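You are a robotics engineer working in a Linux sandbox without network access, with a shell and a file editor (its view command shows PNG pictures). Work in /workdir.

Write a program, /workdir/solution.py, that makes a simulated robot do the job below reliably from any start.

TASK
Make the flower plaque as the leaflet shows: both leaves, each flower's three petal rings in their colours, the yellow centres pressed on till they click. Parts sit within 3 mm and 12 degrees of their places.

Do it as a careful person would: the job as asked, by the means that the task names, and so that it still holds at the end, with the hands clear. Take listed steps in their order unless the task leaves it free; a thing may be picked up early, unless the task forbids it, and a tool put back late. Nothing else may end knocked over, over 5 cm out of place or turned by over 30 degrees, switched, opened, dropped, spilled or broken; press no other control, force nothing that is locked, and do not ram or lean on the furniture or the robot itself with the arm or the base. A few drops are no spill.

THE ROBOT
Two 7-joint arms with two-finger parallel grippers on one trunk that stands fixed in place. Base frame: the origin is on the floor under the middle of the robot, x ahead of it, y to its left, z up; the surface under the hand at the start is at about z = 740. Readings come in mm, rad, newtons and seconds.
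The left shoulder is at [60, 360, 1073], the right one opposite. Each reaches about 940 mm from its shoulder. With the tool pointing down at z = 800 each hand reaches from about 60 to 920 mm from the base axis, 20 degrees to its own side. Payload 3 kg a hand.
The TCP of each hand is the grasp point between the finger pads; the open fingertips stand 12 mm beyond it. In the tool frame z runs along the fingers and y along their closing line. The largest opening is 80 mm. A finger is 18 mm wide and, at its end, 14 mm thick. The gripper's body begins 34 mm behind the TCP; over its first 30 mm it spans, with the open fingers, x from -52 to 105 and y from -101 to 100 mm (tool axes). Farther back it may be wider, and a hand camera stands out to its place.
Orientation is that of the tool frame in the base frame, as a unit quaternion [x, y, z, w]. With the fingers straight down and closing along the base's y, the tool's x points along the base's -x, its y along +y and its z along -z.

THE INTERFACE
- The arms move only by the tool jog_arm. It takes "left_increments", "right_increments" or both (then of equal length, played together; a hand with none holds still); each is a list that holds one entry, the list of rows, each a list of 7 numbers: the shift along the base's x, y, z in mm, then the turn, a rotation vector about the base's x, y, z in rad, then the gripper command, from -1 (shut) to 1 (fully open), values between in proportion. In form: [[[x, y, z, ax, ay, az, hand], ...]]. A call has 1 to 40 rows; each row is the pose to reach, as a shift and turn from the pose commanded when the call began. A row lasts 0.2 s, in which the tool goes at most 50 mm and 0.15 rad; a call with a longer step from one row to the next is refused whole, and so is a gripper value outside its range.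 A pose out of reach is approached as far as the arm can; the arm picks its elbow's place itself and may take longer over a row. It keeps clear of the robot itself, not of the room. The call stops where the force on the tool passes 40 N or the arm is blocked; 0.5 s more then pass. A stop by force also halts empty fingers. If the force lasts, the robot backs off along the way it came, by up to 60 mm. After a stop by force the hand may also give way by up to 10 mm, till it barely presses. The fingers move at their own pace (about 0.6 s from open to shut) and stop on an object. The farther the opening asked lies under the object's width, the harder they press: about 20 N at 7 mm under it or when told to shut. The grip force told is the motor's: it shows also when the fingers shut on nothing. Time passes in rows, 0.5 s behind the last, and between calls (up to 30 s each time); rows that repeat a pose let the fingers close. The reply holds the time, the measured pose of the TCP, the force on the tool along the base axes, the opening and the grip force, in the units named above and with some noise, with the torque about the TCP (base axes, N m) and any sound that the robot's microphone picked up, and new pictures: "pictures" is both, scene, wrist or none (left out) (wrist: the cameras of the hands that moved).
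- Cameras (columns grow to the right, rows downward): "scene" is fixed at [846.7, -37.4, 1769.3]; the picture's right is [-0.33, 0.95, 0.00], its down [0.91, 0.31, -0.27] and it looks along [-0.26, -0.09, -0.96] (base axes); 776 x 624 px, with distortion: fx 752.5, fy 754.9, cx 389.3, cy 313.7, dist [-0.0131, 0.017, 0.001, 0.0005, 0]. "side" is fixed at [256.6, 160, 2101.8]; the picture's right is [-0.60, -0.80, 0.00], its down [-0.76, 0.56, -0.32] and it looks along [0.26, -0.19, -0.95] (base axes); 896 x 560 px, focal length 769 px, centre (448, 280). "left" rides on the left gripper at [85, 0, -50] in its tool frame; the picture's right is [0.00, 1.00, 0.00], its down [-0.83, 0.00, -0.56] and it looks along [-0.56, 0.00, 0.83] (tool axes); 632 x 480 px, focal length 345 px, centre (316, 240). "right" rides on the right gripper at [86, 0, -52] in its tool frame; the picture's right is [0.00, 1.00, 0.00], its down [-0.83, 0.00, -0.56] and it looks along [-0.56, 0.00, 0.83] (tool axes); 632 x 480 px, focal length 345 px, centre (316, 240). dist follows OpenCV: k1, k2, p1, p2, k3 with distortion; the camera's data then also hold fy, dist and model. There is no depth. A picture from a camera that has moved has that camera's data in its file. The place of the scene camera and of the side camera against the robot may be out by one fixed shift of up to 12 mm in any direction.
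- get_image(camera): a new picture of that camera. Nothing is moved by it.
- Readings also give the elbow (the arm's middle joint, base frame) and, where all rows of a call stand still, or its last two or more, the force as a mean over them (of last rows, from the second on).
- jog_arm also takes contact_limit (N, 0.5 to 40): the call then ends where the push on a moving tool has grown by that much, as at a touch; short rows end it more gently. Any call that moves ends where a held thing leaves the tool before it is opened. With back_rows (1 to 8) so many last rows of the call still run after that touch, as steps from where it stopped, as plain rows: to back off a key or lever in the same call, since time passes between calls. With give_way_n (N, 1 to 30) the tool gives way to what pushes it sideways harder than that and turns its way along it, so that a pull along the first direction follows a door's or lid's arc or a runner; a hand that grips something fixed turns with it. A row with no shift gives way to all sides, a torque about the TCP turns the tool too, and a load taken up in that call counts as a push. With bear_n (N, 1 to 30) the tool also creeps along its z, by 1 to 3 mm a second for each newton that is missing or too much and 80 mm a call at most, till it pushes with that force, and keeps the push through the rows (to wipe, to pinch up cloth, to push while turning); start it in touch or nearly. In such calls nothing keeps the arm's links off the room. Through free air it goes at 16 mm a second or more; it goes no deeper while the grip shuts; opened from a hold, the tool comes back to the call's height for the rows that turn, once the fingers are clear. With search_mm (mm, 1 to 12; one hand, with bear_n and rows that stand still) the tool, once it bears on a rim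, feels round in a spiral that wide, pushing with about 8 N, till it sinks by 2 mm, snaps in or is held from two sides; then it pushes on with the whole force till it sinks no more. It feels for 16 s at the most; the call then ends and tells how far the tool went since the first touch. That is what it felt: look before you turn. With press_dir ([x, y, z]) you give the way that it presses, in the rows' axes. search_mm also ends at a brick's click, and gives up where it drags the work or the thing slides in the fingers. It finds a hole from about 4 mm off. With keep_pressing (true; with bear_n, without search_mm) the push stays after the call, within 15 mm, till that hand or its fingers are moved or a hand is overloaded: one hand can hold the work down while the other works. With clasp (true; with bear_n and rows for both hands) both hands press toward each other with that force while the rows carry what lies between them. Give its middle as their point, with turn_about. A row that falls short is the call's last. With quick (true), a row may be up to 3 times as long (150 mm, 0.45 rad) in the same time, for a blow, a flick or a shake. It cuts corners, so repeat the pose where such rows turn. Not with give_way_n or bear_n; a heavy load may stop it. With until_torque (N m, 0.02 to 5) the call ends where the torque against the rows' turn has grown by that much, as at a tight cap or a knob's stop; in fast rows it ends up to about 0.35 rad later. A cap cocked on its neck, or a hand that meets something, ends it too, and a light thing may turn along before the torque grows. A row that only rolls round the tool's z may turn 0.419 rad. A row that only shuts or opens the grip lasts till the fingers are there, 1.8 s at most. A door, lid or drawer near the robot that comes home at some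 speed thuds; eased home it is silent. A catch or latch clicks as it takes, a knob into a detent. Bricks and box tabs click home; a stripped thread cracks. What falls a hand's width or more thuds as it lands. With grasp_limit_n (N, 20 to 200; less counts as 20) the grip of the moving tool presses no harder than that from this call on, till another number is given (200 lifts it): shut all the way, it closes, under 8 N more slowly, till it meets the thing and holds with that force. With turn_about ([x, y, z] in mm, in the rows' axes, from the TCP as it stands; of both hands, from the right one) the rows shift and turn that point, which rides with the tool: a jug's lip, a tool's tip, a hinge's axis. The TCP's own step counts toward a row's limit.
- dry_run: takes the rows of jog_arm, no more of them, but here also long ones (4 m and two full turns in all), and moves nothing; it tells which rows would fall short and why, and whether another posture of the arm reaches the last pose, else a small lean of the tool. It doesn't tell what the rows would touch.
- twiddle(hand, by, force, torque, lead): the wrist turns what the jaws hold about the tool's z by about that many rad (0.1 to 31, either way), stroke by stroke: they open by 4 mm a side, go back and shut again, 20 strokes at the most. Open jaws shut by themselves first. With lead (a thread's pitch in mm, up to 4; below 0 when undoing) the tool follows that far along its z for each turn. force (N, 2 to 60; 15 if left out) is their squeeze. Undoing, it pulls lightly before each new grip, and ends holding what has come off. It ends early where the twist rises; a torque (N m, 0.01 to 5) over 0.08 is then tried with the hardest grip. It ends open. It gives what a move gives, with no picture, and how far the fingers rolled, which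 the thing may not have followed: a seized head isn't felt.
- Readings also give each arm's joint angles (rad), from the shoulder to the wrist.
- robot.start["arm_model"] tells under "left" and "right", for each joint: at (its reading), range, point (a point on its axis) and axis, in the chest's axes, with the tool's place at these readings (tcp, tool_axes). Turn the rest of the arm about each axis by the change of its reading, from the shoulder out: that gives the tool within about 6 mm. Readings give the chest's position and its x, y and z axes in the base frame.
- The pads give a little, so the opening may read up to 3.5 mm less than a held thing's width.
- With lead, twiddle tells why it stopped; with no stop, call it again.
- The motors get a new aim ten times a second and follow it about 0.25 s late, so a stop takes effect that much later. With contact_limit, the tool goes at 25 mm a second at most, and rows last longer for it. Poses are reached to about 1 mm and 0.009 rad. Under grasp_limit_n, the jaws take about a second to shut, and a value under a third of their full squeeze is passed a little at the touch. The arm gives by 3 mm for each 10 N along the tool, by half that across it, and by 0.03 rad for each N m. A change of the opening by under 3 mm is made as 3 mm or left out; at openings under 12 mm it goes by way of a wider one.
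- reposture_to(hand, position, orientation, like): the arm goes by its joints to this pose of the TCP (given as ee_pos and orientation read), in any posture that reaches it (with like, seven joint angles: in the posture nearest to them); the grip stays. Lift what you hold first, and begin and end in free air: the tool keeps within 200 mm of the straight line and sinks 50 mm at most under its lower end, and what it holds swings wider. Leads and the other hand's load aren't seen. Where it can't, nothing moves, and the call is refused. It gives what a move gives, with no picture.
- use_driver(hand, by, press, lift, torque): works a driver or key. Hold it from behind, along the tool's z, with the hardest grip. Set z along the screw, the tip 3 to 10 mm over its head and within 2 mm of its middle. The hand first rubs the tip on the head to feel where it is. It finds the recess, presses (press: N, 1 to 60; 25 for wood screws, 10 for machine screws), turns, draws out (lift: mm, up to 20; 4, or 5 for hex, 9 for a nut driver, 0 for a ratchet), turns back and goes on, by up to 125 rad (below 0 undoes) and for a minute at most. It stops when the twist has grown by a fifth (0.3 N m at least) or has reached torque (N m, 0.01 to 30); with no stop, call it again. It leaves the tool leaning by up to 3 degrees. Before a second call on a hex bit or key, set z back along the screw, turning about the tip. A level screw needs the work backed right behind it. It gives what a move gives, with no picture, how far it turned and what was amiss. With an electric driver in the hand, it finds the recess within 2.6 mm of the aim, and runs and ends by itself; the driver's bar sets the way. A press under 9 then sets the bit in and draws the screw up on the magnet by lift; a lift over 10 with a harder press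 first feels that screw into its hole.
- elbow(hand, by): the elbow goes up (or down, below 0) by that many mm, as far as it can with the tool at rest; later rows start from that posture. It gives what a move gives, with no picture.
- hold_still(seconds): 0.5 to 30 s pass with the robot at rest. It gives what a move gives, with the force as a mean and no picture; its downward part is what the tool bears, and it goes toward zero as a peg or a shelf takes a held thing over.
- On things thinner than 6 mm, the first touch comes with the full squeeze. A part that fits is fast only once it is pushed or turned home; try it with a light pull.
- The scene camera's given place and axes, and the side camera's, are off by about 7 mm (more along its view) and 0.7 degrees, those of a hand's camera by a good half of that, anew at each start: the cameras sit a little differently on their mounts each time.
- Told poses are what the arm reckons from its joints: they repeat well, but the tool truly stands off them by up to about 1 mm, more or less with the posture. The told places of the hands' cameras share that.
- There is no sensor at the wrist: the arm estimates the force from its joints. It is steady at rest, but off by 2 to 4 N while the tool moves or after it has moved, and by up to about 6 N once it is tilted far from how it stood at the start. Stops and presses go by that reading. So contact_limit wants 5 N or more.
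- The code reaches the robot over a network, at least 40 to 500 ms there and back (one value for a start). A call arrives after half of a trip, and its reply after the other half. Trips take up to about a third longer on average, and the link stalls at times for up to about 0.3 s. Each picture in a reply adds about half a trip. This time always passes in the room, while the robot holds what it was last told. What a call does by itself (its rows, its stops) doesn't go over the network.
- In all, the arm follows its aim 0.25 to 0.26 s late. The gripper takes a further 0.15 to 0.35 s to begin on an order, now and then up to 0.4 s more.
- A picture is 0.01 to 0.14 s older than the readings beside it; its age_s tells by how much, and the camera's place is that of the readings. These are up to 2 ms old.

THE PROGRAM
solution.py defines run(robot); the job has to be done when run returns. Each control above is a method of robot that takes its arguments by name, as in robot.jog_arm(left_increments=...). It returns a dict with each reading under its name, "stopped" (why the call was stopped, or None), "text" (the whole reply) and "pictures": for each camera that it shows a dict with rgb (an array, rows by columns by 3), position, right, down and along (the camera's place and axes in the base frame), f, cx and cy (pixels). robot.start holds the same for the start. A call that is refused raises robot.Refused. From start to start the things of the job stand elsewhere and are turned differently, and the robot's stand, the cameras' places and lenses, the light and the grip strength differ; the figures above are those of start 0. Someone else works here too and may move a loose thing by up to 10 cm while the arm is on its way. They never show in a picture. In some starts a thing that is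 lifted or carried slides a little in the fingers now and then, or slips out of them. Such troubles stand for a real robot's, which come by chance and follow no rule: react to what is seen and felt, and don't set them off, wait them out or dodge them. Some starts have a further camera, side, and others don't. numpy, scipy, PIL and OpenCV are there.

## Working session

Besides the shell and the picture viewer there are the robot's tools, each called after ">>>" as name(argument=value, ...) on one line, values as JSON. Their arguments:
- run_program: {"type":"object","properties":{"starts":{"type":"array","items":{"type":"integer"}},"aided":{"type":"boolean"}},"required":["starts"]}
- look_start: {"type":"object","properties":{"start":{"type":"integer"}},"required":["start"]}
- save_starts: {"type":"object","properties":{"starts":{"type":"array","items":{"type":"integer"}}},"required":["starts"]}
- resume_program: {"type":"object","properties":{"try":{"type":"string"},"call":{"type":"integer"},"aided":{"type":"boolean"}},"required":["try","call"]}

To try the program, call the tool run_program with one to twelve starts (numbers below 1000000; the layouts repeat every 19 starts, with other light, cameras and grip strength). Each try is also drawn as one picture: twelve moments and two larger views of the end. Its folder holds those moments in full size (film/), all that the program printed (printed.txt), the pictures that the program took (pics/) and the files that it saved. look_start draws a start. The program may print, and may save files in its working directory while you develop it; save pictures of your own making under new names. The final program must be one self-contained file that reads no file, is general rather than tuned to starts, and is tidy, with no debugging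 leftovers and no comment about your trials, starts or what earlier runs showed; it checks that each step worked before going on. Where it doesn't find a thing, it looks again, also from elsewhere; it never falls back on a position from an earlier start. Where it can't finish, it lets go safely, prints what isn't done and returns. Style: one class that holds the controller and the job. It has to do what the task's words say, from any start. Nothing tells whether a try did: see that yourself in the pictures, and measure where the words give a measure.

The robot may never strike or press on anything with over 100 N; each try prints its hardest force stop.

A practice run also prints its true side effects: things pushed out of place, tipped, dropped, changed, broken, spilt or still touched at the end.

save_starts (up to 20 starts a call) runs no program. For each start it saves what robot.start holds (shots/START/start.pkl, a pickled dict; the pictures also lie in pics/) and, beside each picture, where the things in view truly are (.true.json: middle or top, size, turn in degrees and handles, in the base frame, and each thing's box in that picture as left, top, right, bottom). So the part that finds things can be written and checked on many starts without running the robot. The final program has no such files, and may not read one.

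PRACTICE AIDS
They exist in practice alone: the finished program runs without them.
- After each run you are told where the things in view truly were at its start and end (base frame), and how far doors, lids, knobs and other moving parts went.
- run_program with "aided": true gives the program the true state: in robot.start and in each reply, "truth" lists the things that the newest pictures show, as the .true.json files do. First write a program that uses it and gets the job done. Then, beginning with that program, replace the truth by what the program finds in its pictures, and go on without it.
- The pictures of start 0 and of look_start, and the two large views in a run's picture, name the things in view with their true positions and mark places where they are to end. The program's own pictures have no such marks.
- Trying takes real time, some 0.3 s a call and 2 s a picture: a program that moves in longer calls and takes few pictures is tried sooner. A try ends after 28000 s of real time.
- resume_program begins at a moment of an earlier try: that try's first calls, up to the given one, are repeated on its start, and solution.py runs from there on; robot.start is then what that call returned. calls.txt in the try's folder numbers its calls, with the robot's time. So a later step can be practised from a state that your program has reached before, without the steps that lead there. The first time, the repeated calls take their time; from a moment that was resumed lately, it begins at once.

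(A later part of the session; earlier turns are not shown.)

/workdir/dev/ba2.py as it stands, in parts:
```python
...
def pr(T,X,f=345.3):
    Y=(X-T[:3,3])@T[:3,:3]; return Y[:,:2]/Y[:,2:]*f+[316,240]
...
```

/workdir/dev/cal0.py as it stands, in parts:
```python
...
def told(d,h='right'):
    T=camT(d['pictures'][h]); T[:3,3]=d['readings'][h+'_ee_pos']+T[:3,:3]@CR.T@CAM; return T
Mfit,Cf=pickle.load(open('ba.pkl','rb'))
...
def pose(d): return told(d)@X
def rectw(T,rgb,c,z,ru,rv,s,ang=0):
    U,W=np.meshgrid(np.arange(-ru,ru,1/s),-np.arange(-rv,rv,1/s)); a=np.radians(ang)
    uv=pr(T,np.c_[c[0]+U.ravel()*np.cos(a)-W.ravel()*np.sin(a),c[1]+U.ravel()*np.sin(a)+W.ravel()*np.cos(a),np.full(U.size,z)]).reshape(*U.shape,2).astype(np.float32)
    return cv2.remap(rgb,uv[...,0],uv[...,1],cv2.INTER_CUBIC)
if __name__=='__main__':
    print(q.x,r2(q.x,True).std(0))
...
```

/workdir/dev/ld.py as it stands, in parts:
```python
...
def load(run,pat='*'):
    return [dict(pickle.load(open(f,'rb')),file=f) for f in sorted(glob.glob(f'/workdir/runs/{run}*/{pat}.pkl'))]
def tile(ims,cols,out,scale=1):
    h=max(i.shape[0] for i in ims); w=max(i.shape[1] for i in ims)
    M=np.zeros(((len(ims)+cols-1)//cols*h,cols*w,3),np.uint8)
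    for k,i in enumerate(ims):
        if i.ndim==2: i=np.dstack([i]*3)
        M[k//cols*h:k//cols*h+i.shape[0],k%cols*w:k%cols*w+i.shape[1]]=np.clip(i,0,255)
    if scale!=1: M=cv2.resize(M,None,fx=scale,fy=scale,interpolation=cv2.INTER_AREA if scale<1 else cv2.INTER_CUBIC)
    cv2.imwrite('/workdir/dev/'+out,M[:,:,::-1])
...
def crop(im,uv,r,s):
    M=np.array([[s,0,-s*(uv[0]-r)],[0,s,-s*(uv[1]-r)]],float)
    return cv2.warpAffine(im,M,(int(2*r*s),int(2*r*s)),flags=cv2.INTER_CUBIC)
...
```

View /workdir/dev/m1.png

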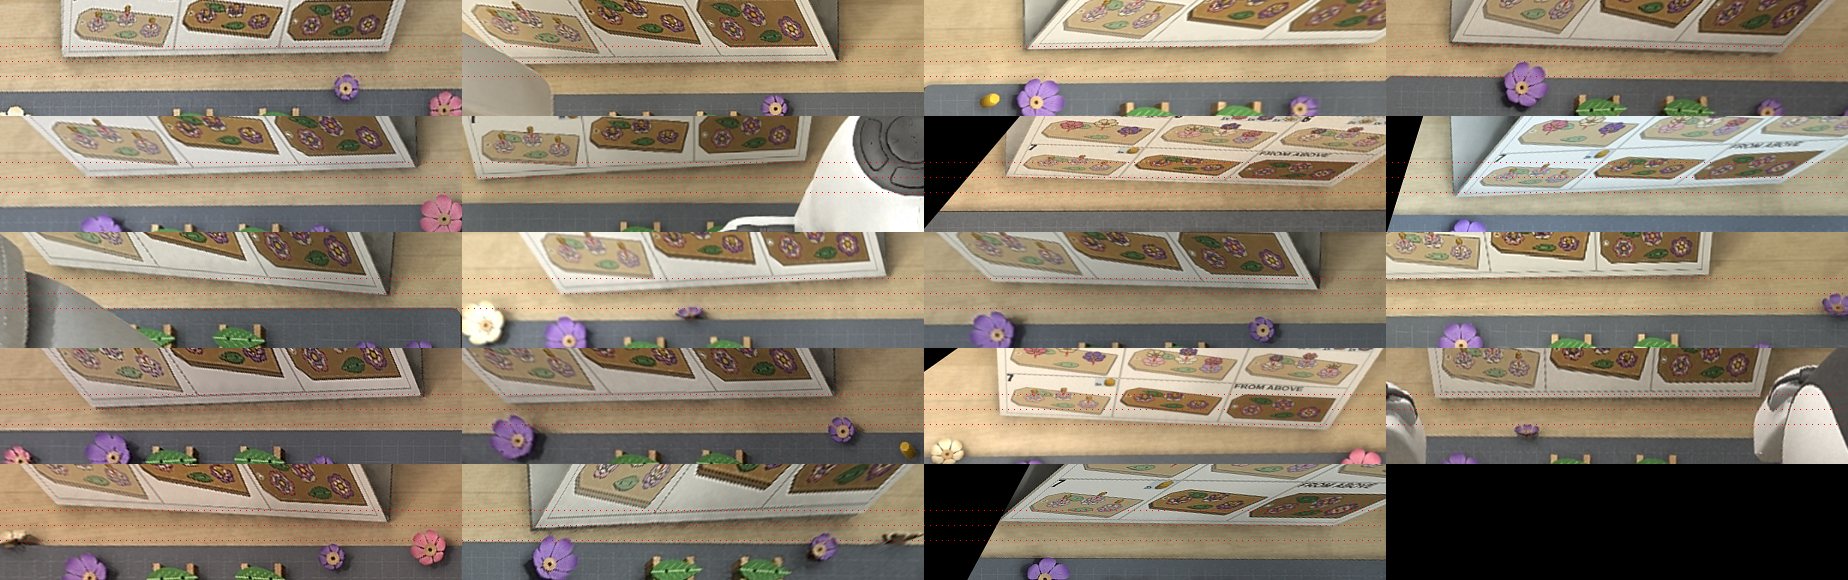

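View /workdir/dev/m2.png

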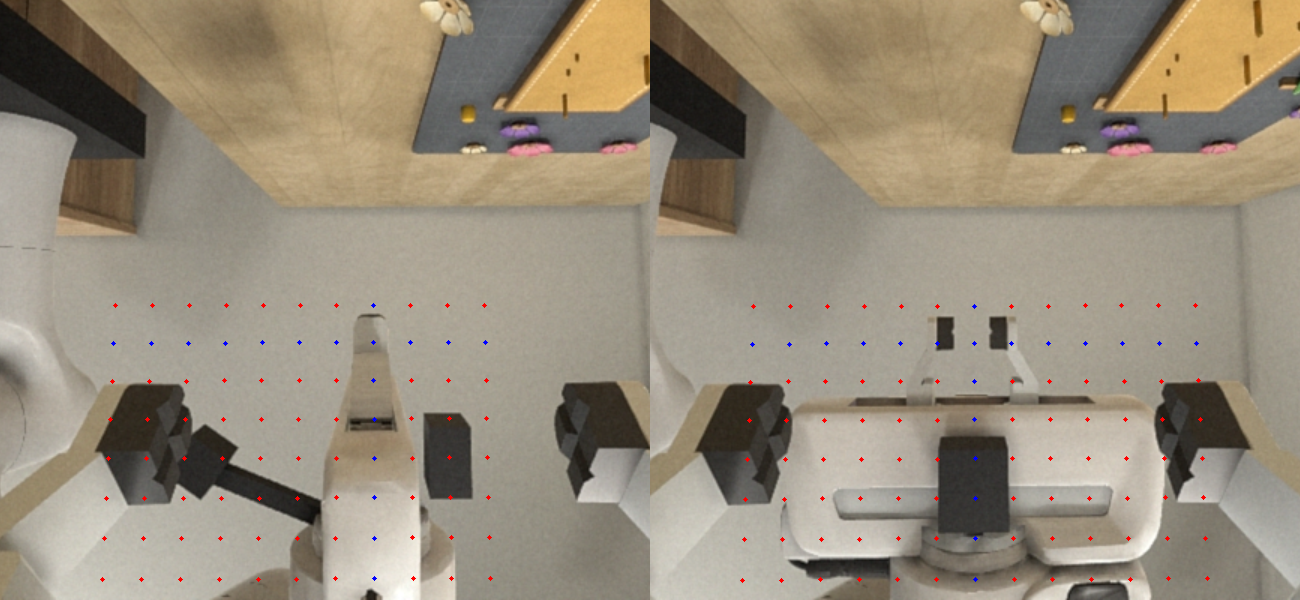

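```bash
cd /workdir/dev; cat > ringfit.py <<'E'
from cal0 import *
from scipy.interpolate import CubicSpline
def sample(img,uv):
    uv=uv.astype(np.float32); return cv2.remap(img,uv[...,0],uv[...,1],cv2.INTER_LINEAR,borderMode=cv2.BORDER_REPLICATE)
def petal(rim,n=27):
    full=np.vstack([rim*[1,-1,1],rim[-2::-1]]); c=CubicSpline(np.linspace(0,1,len(full)),full); t=np.linspace(0.02,0.98,n)
    return c(t),c(t,1)
def outline(sh,eye,low=None):
    rim=sh[:-5].reshape(-1,3).copy(); rim[-1,1]=0; hub,hole,h,th,_=sh[-5:]
    p,t=petal(rim); R=Rot.from_euler('z',np.arange(6)[:,None]*60,degrees=True).as_matrix()
    P=np.concatenate([p@r.T for r in R]); T=np.concatenate([t@r.T for r in R])
    if low is None: low=(np.cross(T,[0,0,1])*(eye-P)).sum(1)>0
    P=P-np.outer(low,[0,0,th])
    a=np.r_[np.arange(30)/30,np.arange(14)/14]*2*np.pi; r=np.r_[[hub]*30,[hole]*14]
    return np.r_[P,np.c_[r*np.cos(a),r*np.sin(a),np.full(44,h)]],np.r_[T,np.c_[-np.sin(a),np.cos(a),0*a]],low
def edges(img,uv,n,reach):
    s=np.arange(-reach-1,reach+1.01,0.5); t=np.c_[n[:,1],-n[:,0]]
    pr_=sum(sample(img,uv[:,None]+s[None,:,None]*n[:,None]+k*t[:,None]) for k in(-1,0,1))/3
    g=np.linalg.norm(pr_[:,2:]-pr_[:,:-2],axis=2); s=s[1:-1]
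    pk=(g[:,1:-1]>=g[:,2:])&(g[:,1:-1]>=g[:,:-2]); sc=np.sqrt(g[:,1:-1])*pk*np.exp(-0.5*(s[1:-1]/reach)**2); k=sc.argmax(1)+1; i=np.arange(len(k))
    a,b,c=g[i,k-1],g[i,k],g[i,k+1]
    return s[k]+0.25*(a-c)/np.minimum(a-2*b+c,-1e-3),b*(sc.max(1)>0)
if __name__=='__main__':
  out=[]
  for nm,c,yaw,R,H,W in [('large_pink',(676,-397),-3,28,11,9.6),('medium_purple',(642,-322),55,22,10,7.4),('small_cream',(608,-402),-4,16.5,8.3,5.4)]:
    L=load('004','*'+nm); Ts=[pose(d) for d in L]; ims=[cv2.GaussianBlur(d['pictures']['right']['rgb'].astype('f'),(0,0),0.6) for d in L]; n=len(L)
    f=np.array([0.05,.25,.47,.68,.86,.965,1]); w=np.array([.33,.58,.86,1,.83,.42,0])
    rim=np.c_[7.5+f*(R-7.5),w*W,4+(H-4.5)*f]; sh=np.r_[rim.ravel(),7.5,2.1,5,0.8,0]; sh0=sh.copy()
    x=np.r_[c,yaw,np.zeros(3*n),sh]
    def world(x,i,low=None):
        Rr=Rot.from_euler('z',x[2],degrees=True).as_matrix(); t=np.r_[x[:2],748.4]+x[3+3*i:6+3*i]
        P,T,low=outline(x[3+3*n:],(Ts[i][:3,3]-t)@Rr,low); return P@Rr.T+t,T@Rr.T,low
    for reach in (8,6,5,4,3,2.5,2,2,1.5,1.5):
        E=[]
        for i in range(n):
            P,T,low=world(x,i); uv=pr(Ts[i],P); tt=pr(Ts[i],P+0.01*T)-uv; nn=np.c_[tt[:,1],-tt[:,0]]/np.linalg.norm(tt,axis=1)[:,None]
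            o,g=edges(ims[i],uv,nn,reach); ok=(uv[:,1]>4)&(uv[:,1]<475)&(g>3); E.append((uv+o[:,None]*nn,nn,ok*np.minimum(g/10,1),low))
        def res(x):
            r=[((pr(Ts[i],world(x,i,E[i][3])[0])-E[i][0])*E[i][1]).sum(1)*E[i][2] for i in range(n)]
            rim=x[3+3*n:-5].reshape(-1,3)
            return np.concatenate(r+[x[3:3+3*n]*2,(x[3+3*n:]-sh0)*0.1,np.diff(rim-sh0[:-5].reshape(-1,3),2,axis=0).ravel()*0.3])
        r=least_squares(res,x,loss='cauchy',f_scale=0.25*reach,max_nfev=6); x=r.x
    sh=x[3+3*n:]; print(nm,x[:3],np.median(abs(r.fun))*1.48,x[3:3+3*n].reshape(-1,3).std(0),sh[-5:]); print(sh[:-5].reshape(-1,3).round(2).tolist())
    for i in (1,2,3,6):
        uv=pr(Ts[i],world(x,i)[0]); cc=uv.mean(0); rad=R*4; s=230/rad; im=crop(L[i]['pictures']['right']['rgb'],cc,rad,s)
        for u in (uv-cc+rad)*s: cv2.circle(im,(int(round(u[0])),int(round(u[1]))),1,(0,255,255),-1)
        out.append(im)
  tile(out,4,'m1.png')
E
time python3 ringfit.py
```

```text
large_pink [ 675.988 -396.809   -2.897] 0.17502358325897915 [0.136 0.146 0.098] [ 7.994  2.409  5.048 -0.099  0.   ]
[[7.89, 3.93, 3.97], [10.65, 5.57, 4.91], [14.63, 8.06, 6.55], [19.54, 10.09, 8.64], [24.74, 8.67, 10.65], [27.9, 2.88, 11.22], [28.19, -2.01, 10.99]]
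medium_purple [ 641.942 -321.833   54.589] 0.21131501952518256 [0.144 0.164 0.129] [8.037 2.418 5.219 0.063 0.   ]
[[5.97, 1.18, 3.29], [8.86, 3.82, 4.74], [12.34, 6.47, 6.51], [15.96, 7.93, 8.42], [19.23, 6.99, 9.92], [21.4, 3.61, 10.52], [22.09, 0.13, 10.23]]
small_cream [ 608.039 -401.857   -3.802] 0.1625661236279756 [0.183 0.117 0.09 ] [8.073 2.418 4.914 0.163 0.   ]
[[7.43, 0.95, 3.5], [8.8, 3.48, 4.78], [10.9, 5.28, 6.1], [12.93, 6.06, 7.32], [14.94, 5.26, 8.19], [16.29, 2.57, 8.37], [16.69, -0.15, 8.0]]
real	0m43.410s
user	0m54.793s
sys	0m0.181s
```

View /workdir/dev/m1.png

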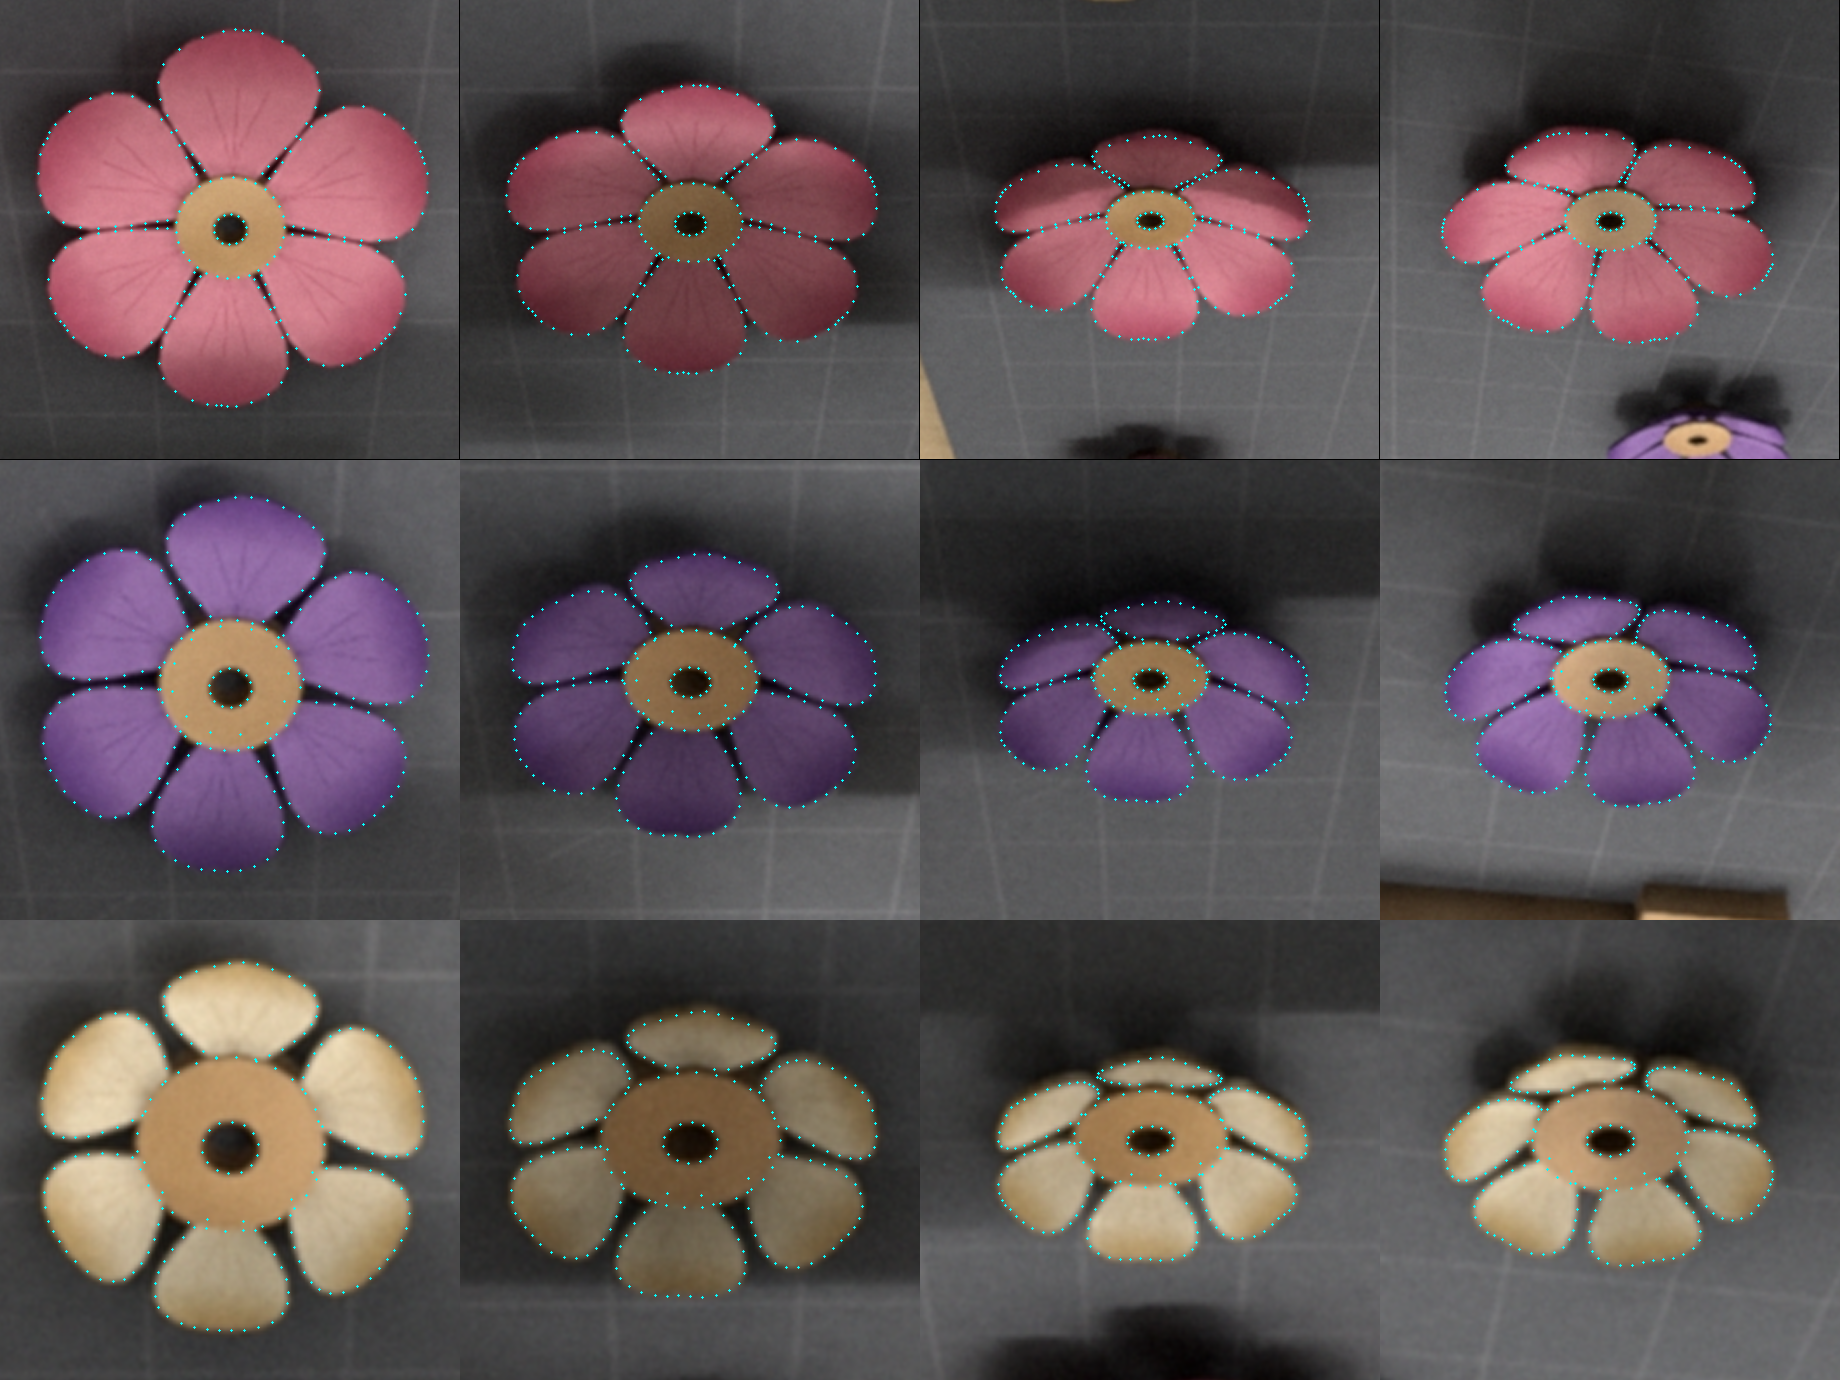

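```bash
cd /workdir/dev; cat > misc.py <<'E'
from ringfit import *
L=load('004','*leaf'); s=10
W=[]
for d in (L[0],L[1]):
    im=rectw(pose(d),d['pictures']['right']['rgb'],(768,-185),758.4,40,22,s,-94).astype('f')
    g=cv2.GaussianBlur(im[...,1]-(im[...,0]+im[...,2])/2,(0,0),1); lum=im.sum(2)
    hs=[]
    for u in(-13,13):
        x=int((u+40)*s); w=np.clip(70-lum[220-35:220+35,x-35:x+35],0,None); c=ndi.center_of_mass(w); hs.append(((x-35+c[1])/s-40,(185+c[0])/s-22))
    o=np.mean(hs,0); print(hs,np.sqrt((lum[185:255,235:305]<130).sum()/np.pi)/s)
    row=[]
    for u in np.arange(-30,31,2):
        col=im[:,int(round((u+o[0]+40)*s))]; gr=np.linalg.norm(np.gradient(ndi.gaussian_filter1d(col,2,axis=0),axis=0),axis=1); k=np.where(g[:,int(round((u+o[0]+40)*s))]>20)[0]
        a=k[0]-6+gr[k[0]-6:k[0]+7].argmax(); b=k[-1]-6+gr[k[-1]-6:k[-1]+7].argmax(); row.append((b-a)/2/s)
    W.append(row)
print(np.c_[np.arange(-30,31,2),np.array(W).T].T)
# cap
L=load('004','*flower_centre'); Ts=[pose(d) for d in L]; ims=[cv2.GaussianBlur(d['pictures']['right']['rgb'].astype('f'),(0,0),0.6) for d in L]; n=len(L)
a=np.arange(48)/48*2*np.pi
def pts(x,i): 
    r,rt,h,hc,rb=x[2:7]; return np.concatenate([np.c_[x[0]+q*np.cos(a),x[1]+q*np.sin(a),np.full(48,748.4+z)] for q,z in[(rb,0),(r,h-hc),(rt,h)]])+x[7+3*i:10+3*i]
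x=np.r_[577,-273,7,5.6,15,1.5,7,np.zeros(3*n)]
for reach in(4,3,2,1.5,1.5):
    E=[]
    for i in range(n):
        uv=pr(Ts[i],pts(x,i)); k=cv2.convexHull(uv.astype('f'),returnPoints=False).ravel(); k=np.unique(np.r_[k,96:144]); nx=k//48*48+(k+1)%48; pv=k//48*48+(k-1)%48
        t=uv[nx]-uv[pv]; nn=np.c_[t[:,1],-t[:,0]]/np.linalg.norm(t,axis=1)[:,None]; o,g=edges(ims[i],uv[k],nn,reach); E.append((k,uv[k]+o[:,None]*nn,nn,np.minimum(g/10,1)))
    r=least_squares(lambda x:np.concatenate([((pr(Ts[i],pts(x,i)[E[i][0]])-E[i][1])*E[i][2]).sum(1)*E[i][3] for i in range(n)]+[x[7:]*2]),x,loss='cauchy',f_scale=0.25*reach); x=r.x
print(x[:7],np.median(abs(r.fun))*1.48)
for d in load('004','*plaque')[:13:2]+load('006','*hover')[:1]:
    T=pose(d); im=d['pictures']['right']['rgb']; o=[]
    for P in([[663-70,-130+y,748] for y in range(-100,100,7)],[[663+v,-130-u,760] for u in range(-100,100,9) for v in(-42,42)]):
        uv=pr(T,np.array(P,float)); uv=uv[(uv[:,0]>0)&(uv[:,0]<631)&(uv[:,1]>0)&(uv[:,1]<340)]
        c=np.median(sample(im.astype('f'),uv[None])[0],0) if len(uv) else np.ones(3); o+=[c,np.log(c[[0,2]]/c[1])]
    print(*o)
E
python3 misc.py
```

```text
[(np.float64(-13.478442852412634), np.float64(0.03728063574245155)), (np.float64(12.465191564686066), np.float64(0.07972529062345757))] 2.0783323015134125
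[(np.float64(-13.11853543823127), np.float64(0.35813913144046694)), (np.float64(12.745239686358374), np.float64(0.44645593869731925))] 1.944613444328572
[[-30.   -28.   -26.   -24.   -22.   -20.   -18.   -16.   -14.   -12.   -10.    -8.    -6.    -4.    -2.     0.     2.     4.     6.     8.    10.    12.    14.    16.    18.    20.    22.    24.
   26.    28.    30.  ]
 [  3.35   6.65   8.     9.1   10.35  11.65  12.3   12.65  13.35  13.9   13.75  13.65  13.85  14.15  13.55  12.95  12.75  12.55  11.85  11.1   10.6   10.1    9.2    7.75   7.4    6.6    5.3    4.55
    3.6    2.6    0.85]
 [  3.1    6.45   7.9    9.2   10.5   11.8   12.45  12.65  13.35  13.9   13.85  13.7   13.9   13.95  13.55  13.05  12.85  12.7   11.95  11.05  10.6   10.15   9.25   7.85   7.55   6.85   5.3    4.55
    3.6    2.7    0.9 ]]
[ 577.062 -272.841    7.379    5.624   12.998    3.248    7.31 ] 0.208876475707083
[102.836 103.242 105.199] [-0.004  0.019] [208.154 160.999  91.541] [ 0.257 -0.565]
[88.188 87.288 89.957] [0.01 0.03] [193.707 149.479  82.786] [ 0.259 -0.591]
[96.478 95.924 99.531] [0.006 0.037] [220.141 170.302  97.406] [ 0.257 -0.559]
[79.875 80.394 81.675] [-0.006  0.016] [197.907 152.671  84.351] [ 0.26  -0.593]
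[82.263 83.207 84.977] [-0.011  0.021] [197.965 153.493  85.231] [ 0.254 -0.588]
[81.568 81.162 82.21 ] [0.005 0.013] [216.398 168.213  95.004] [ 0.252 -0.571]
[63.062 64.    64.   ] [-0.015  0.   ] [211.73  165.671  93.613] [ 0.245 -0.571]
[57.443 58.502 58.535] [-0.018  0.001] [170.58  130.649  72.646] [ 0.267 -0.587]
```

```bash
cd /workdir; ls; ls dev runs; wc -l dev/*.py; cat dev/base.py; cat dev/ld.py
```

```text
dev
pics
runs
shots
solution.py
start0
dev:
ba.pkl
ba1.py
ba2.py
ba3.py
base.py
cal0.py
e1.py
e2.py
e3.py
ld.py
m1.png
m2.png
m3.png
m4.png
misc.py
mont.py
obs.pkl
ringfit.py

runs:
002_start0
004_start0
005_start0
006_start0
   45 dev/ba1.py
   44 dev/ba2.py
   34 dev/ba3.py
   56 dev/base.py
   41 dev/cal0.py
   17 dev/e1.py
   23 dev/e2.py
   34 dev/e3.py
   27 dev/ld.py
   35 dev/misc.py
   12 dev/mont.py
   48 dev/ringfit.py
  416 total
import numpy as np, pickle, cv2
from scipy.spatial.transform import Rotation as Rot
np.set_printoptions(precision=2,suppress=True,linewidth=200)
DOWN=np.array([[-1,0,0],[0,1,0],[0,0,-1.]])
def Rx(a): return Rot.from_euler('x',a,degrees=True).as_matrix()
def Ry(a): return Rot.from_euler('y',a,degrees=True).as_matrix()
def Rz(a): return Rot.from_euler('z',a,degrees=True).as_matrix()
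def tool(yaw=0,pitch=0,roll=0): return Rz(yaw)@Ry(pitch)@Rx(roll)@DOWN
CAM=np.array([86,0,-51.]); CR=np.array([[0,1,0],[-.827,0,-.562],[-.562,0,.827]]).T
class J:
    def __init__(s,robot):
        s.r=robot; s.last=robot.start
        s.g={h:robot.start[h+'_opening']/40-1 for h in('left','right')}; s.n=0
        s.g={h:float(np.clip(v,-1,1)) for h,v in s.g.items()}
        s.truth=robot.start.get('truth')
    def p(s,h): return np.array(s.last[h+'_ee_pos'],float)
    def R(s,h): return Rot.from_quat(s.last[h+'_orientation']).as_matrix()
    def jog(s,h,rows,name=None,**kw):
        if name: kw.setdefault('pictures','wrist')
        s.last=s.r.jog_arm(**{h+'_increments':[[[float(x) for x in r] for r in rows]]},**kw)
        if name: s.save(name)
        return s.last
    def save(s,name,r=None):
        r=dict(r or s.last); r['readings']={k:v for k,v in s.last.items() if k not in('pictures','truth')}
        pickle.dump(r,open(f'{s.n:03d}_{name}.pkl','wb')); s.n+=1
    def move(s,h,p,R=None,g=None,hold=1,v=40,w=0.13,name=None,quiet=False,**kw):
        R=s.R(h) if R is None else R
        if g is not None: s.g[h]=g/40-1
        d=np.array(p,float)-s.p(h); a=Rot.from_matrix(R@s.R(h).T).as_rotvec()
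        n=int(max(1,np.ceil(np.linalg.norm(d)/v),np.ceil(np.linalg.norm(a)/w)))
        n=min(n,40-hold)
        rows=[[*(d*min(k/n,1)),*(a*min(k/n,1)),s.g[h]] for k in range(1,n+1+hold)]
        s.jog(h,rows,name,**kw)
        if not quiet: s.say(h,name,np.array(p,float),R)
        return s.last
    def say(s,h,name='',p=None,R=None):
        L=s.last
        e='' if p is None else f"err {s.p(h)-p} {np.degrees(Rot.from_matrix(s.R(h)@R.T).as_rotvec())}"
        extra=[l for l in L['text'].split('\n') if not l.startswith(('left_','right_','t:','chest')) and 'joints allow' not in l]
        print(f"{L['t']:.1f}",h,name or '',s.p(h),e,'F',L[h+'_ft_force'],'op',L[h+'_opening'],L[h+'_gripper_force'],L['stopped'] or '',extra or '')
    def grip(s,h,mm,n=4,name=None,**kw):
        s.g[h]=mm/40-1; s.jog(h,[[0,0,0,0,0,0,s.g[h]]]*n,name,**kw); s.say(h,name or 'grip')
    def shot(s,cam,name):
        r=s.r.get_image(camera=cam); s.save(name,r); return r
    def look(s,h,T,d,R,name,up=0,side=0):
        ray=R@CR@np.array([np.tan(np.radians(side)),-np.tan(np.radians(up)),1]); ray/=np.linalg.norm(ray)
        p=np.array(T,float)-d*ray-R@CAM
        return s.move(h,p,R,name=name,hold=2)
    def thing(s,name,k=0,truth=None):
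        return [t for t in (truth or s.truth) if name in t['name']][k]
    def fine(s,h,p,R,tol=0.25,name=None):
        for k in range(5):
            if k and np.linalg.norm((s.p(h)-p)[:2])<tol: break
            s.move(h,p,R,v=25,quiet=True)
        if name: s.shot(h,name)
        s.say(h,f'fine{k}',np.array(p,float),R)
import pickle,glob,numpy as np,cv2
from scipy.spatial.transform import Rotation as Rot
np.set_printoptions(precision=3,suppress=True,linewidth=200)
def load(run,pat='*'):
    return [dict(pickle.load(open(f,'rb')),file=f) for f in sorted(glob.glob(f'/workdir/runs/{run}*/{pat}.pkl'))]
def tile(ims,cols,out,scale=1):
    h=max(i.shape[0] for i in ims); w=max(i.shape[1] for i in ims)
    M=np.zeros(((len(ims)+cols-1)//cols*h,cols*w,3),np.uint8)
    for k,i in enumerate(ims):
        if i.ndim==2: i=np.dstack([i]*3)
        M[k//cols*h:k//cols*h+i.shape[0],k%cols*w:k%cols*w+i.shape[1]]=np.clip(i,0,255)
    if scale!=1: M=cv2.resize(M,None,fx=scale,fy=scale,interpolation=cv2.INTER_AREA if scale<1 else cv2.INTER_CUBIC)
    cv2.imwrite('/workdir/dev/'+out,M[:,:,::-1])
def proj(p,X):
    d=np.asarray(X,float)-p['position']; z=d@p['along']
    return np.stack([p['cx']+p['f']*(d@p['right'])/z,p['cy']+p['f']*(d@p['down'])/z],-1)
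def crop(im,uv,r,s):
    M=np.array([[s,0,-s*(uv[0]-r)],[0,s,-s*(uv[1]-r)]],float)
    return cv2.warpAffine(im,M,(int(2*r*s),int(2*r*s)),flags=cv2.INTER_CUBIC)
import json,os
def shot(s):
    d=pickle.load(open(f'/workdir/shots/{s}/start.pkl','rb')); T={}
    for c in d['pictures']:
        for t in json.load(open(f'/workdir/shots/{s}/pics/000_{c}.true.json'))['things']:
            T[(t['name'],tuple(t['centre']))]=t
    return d,list(T.values())
SHOTS=sorted(int(s) for s in os.listdir('/workdir/shots'))
```

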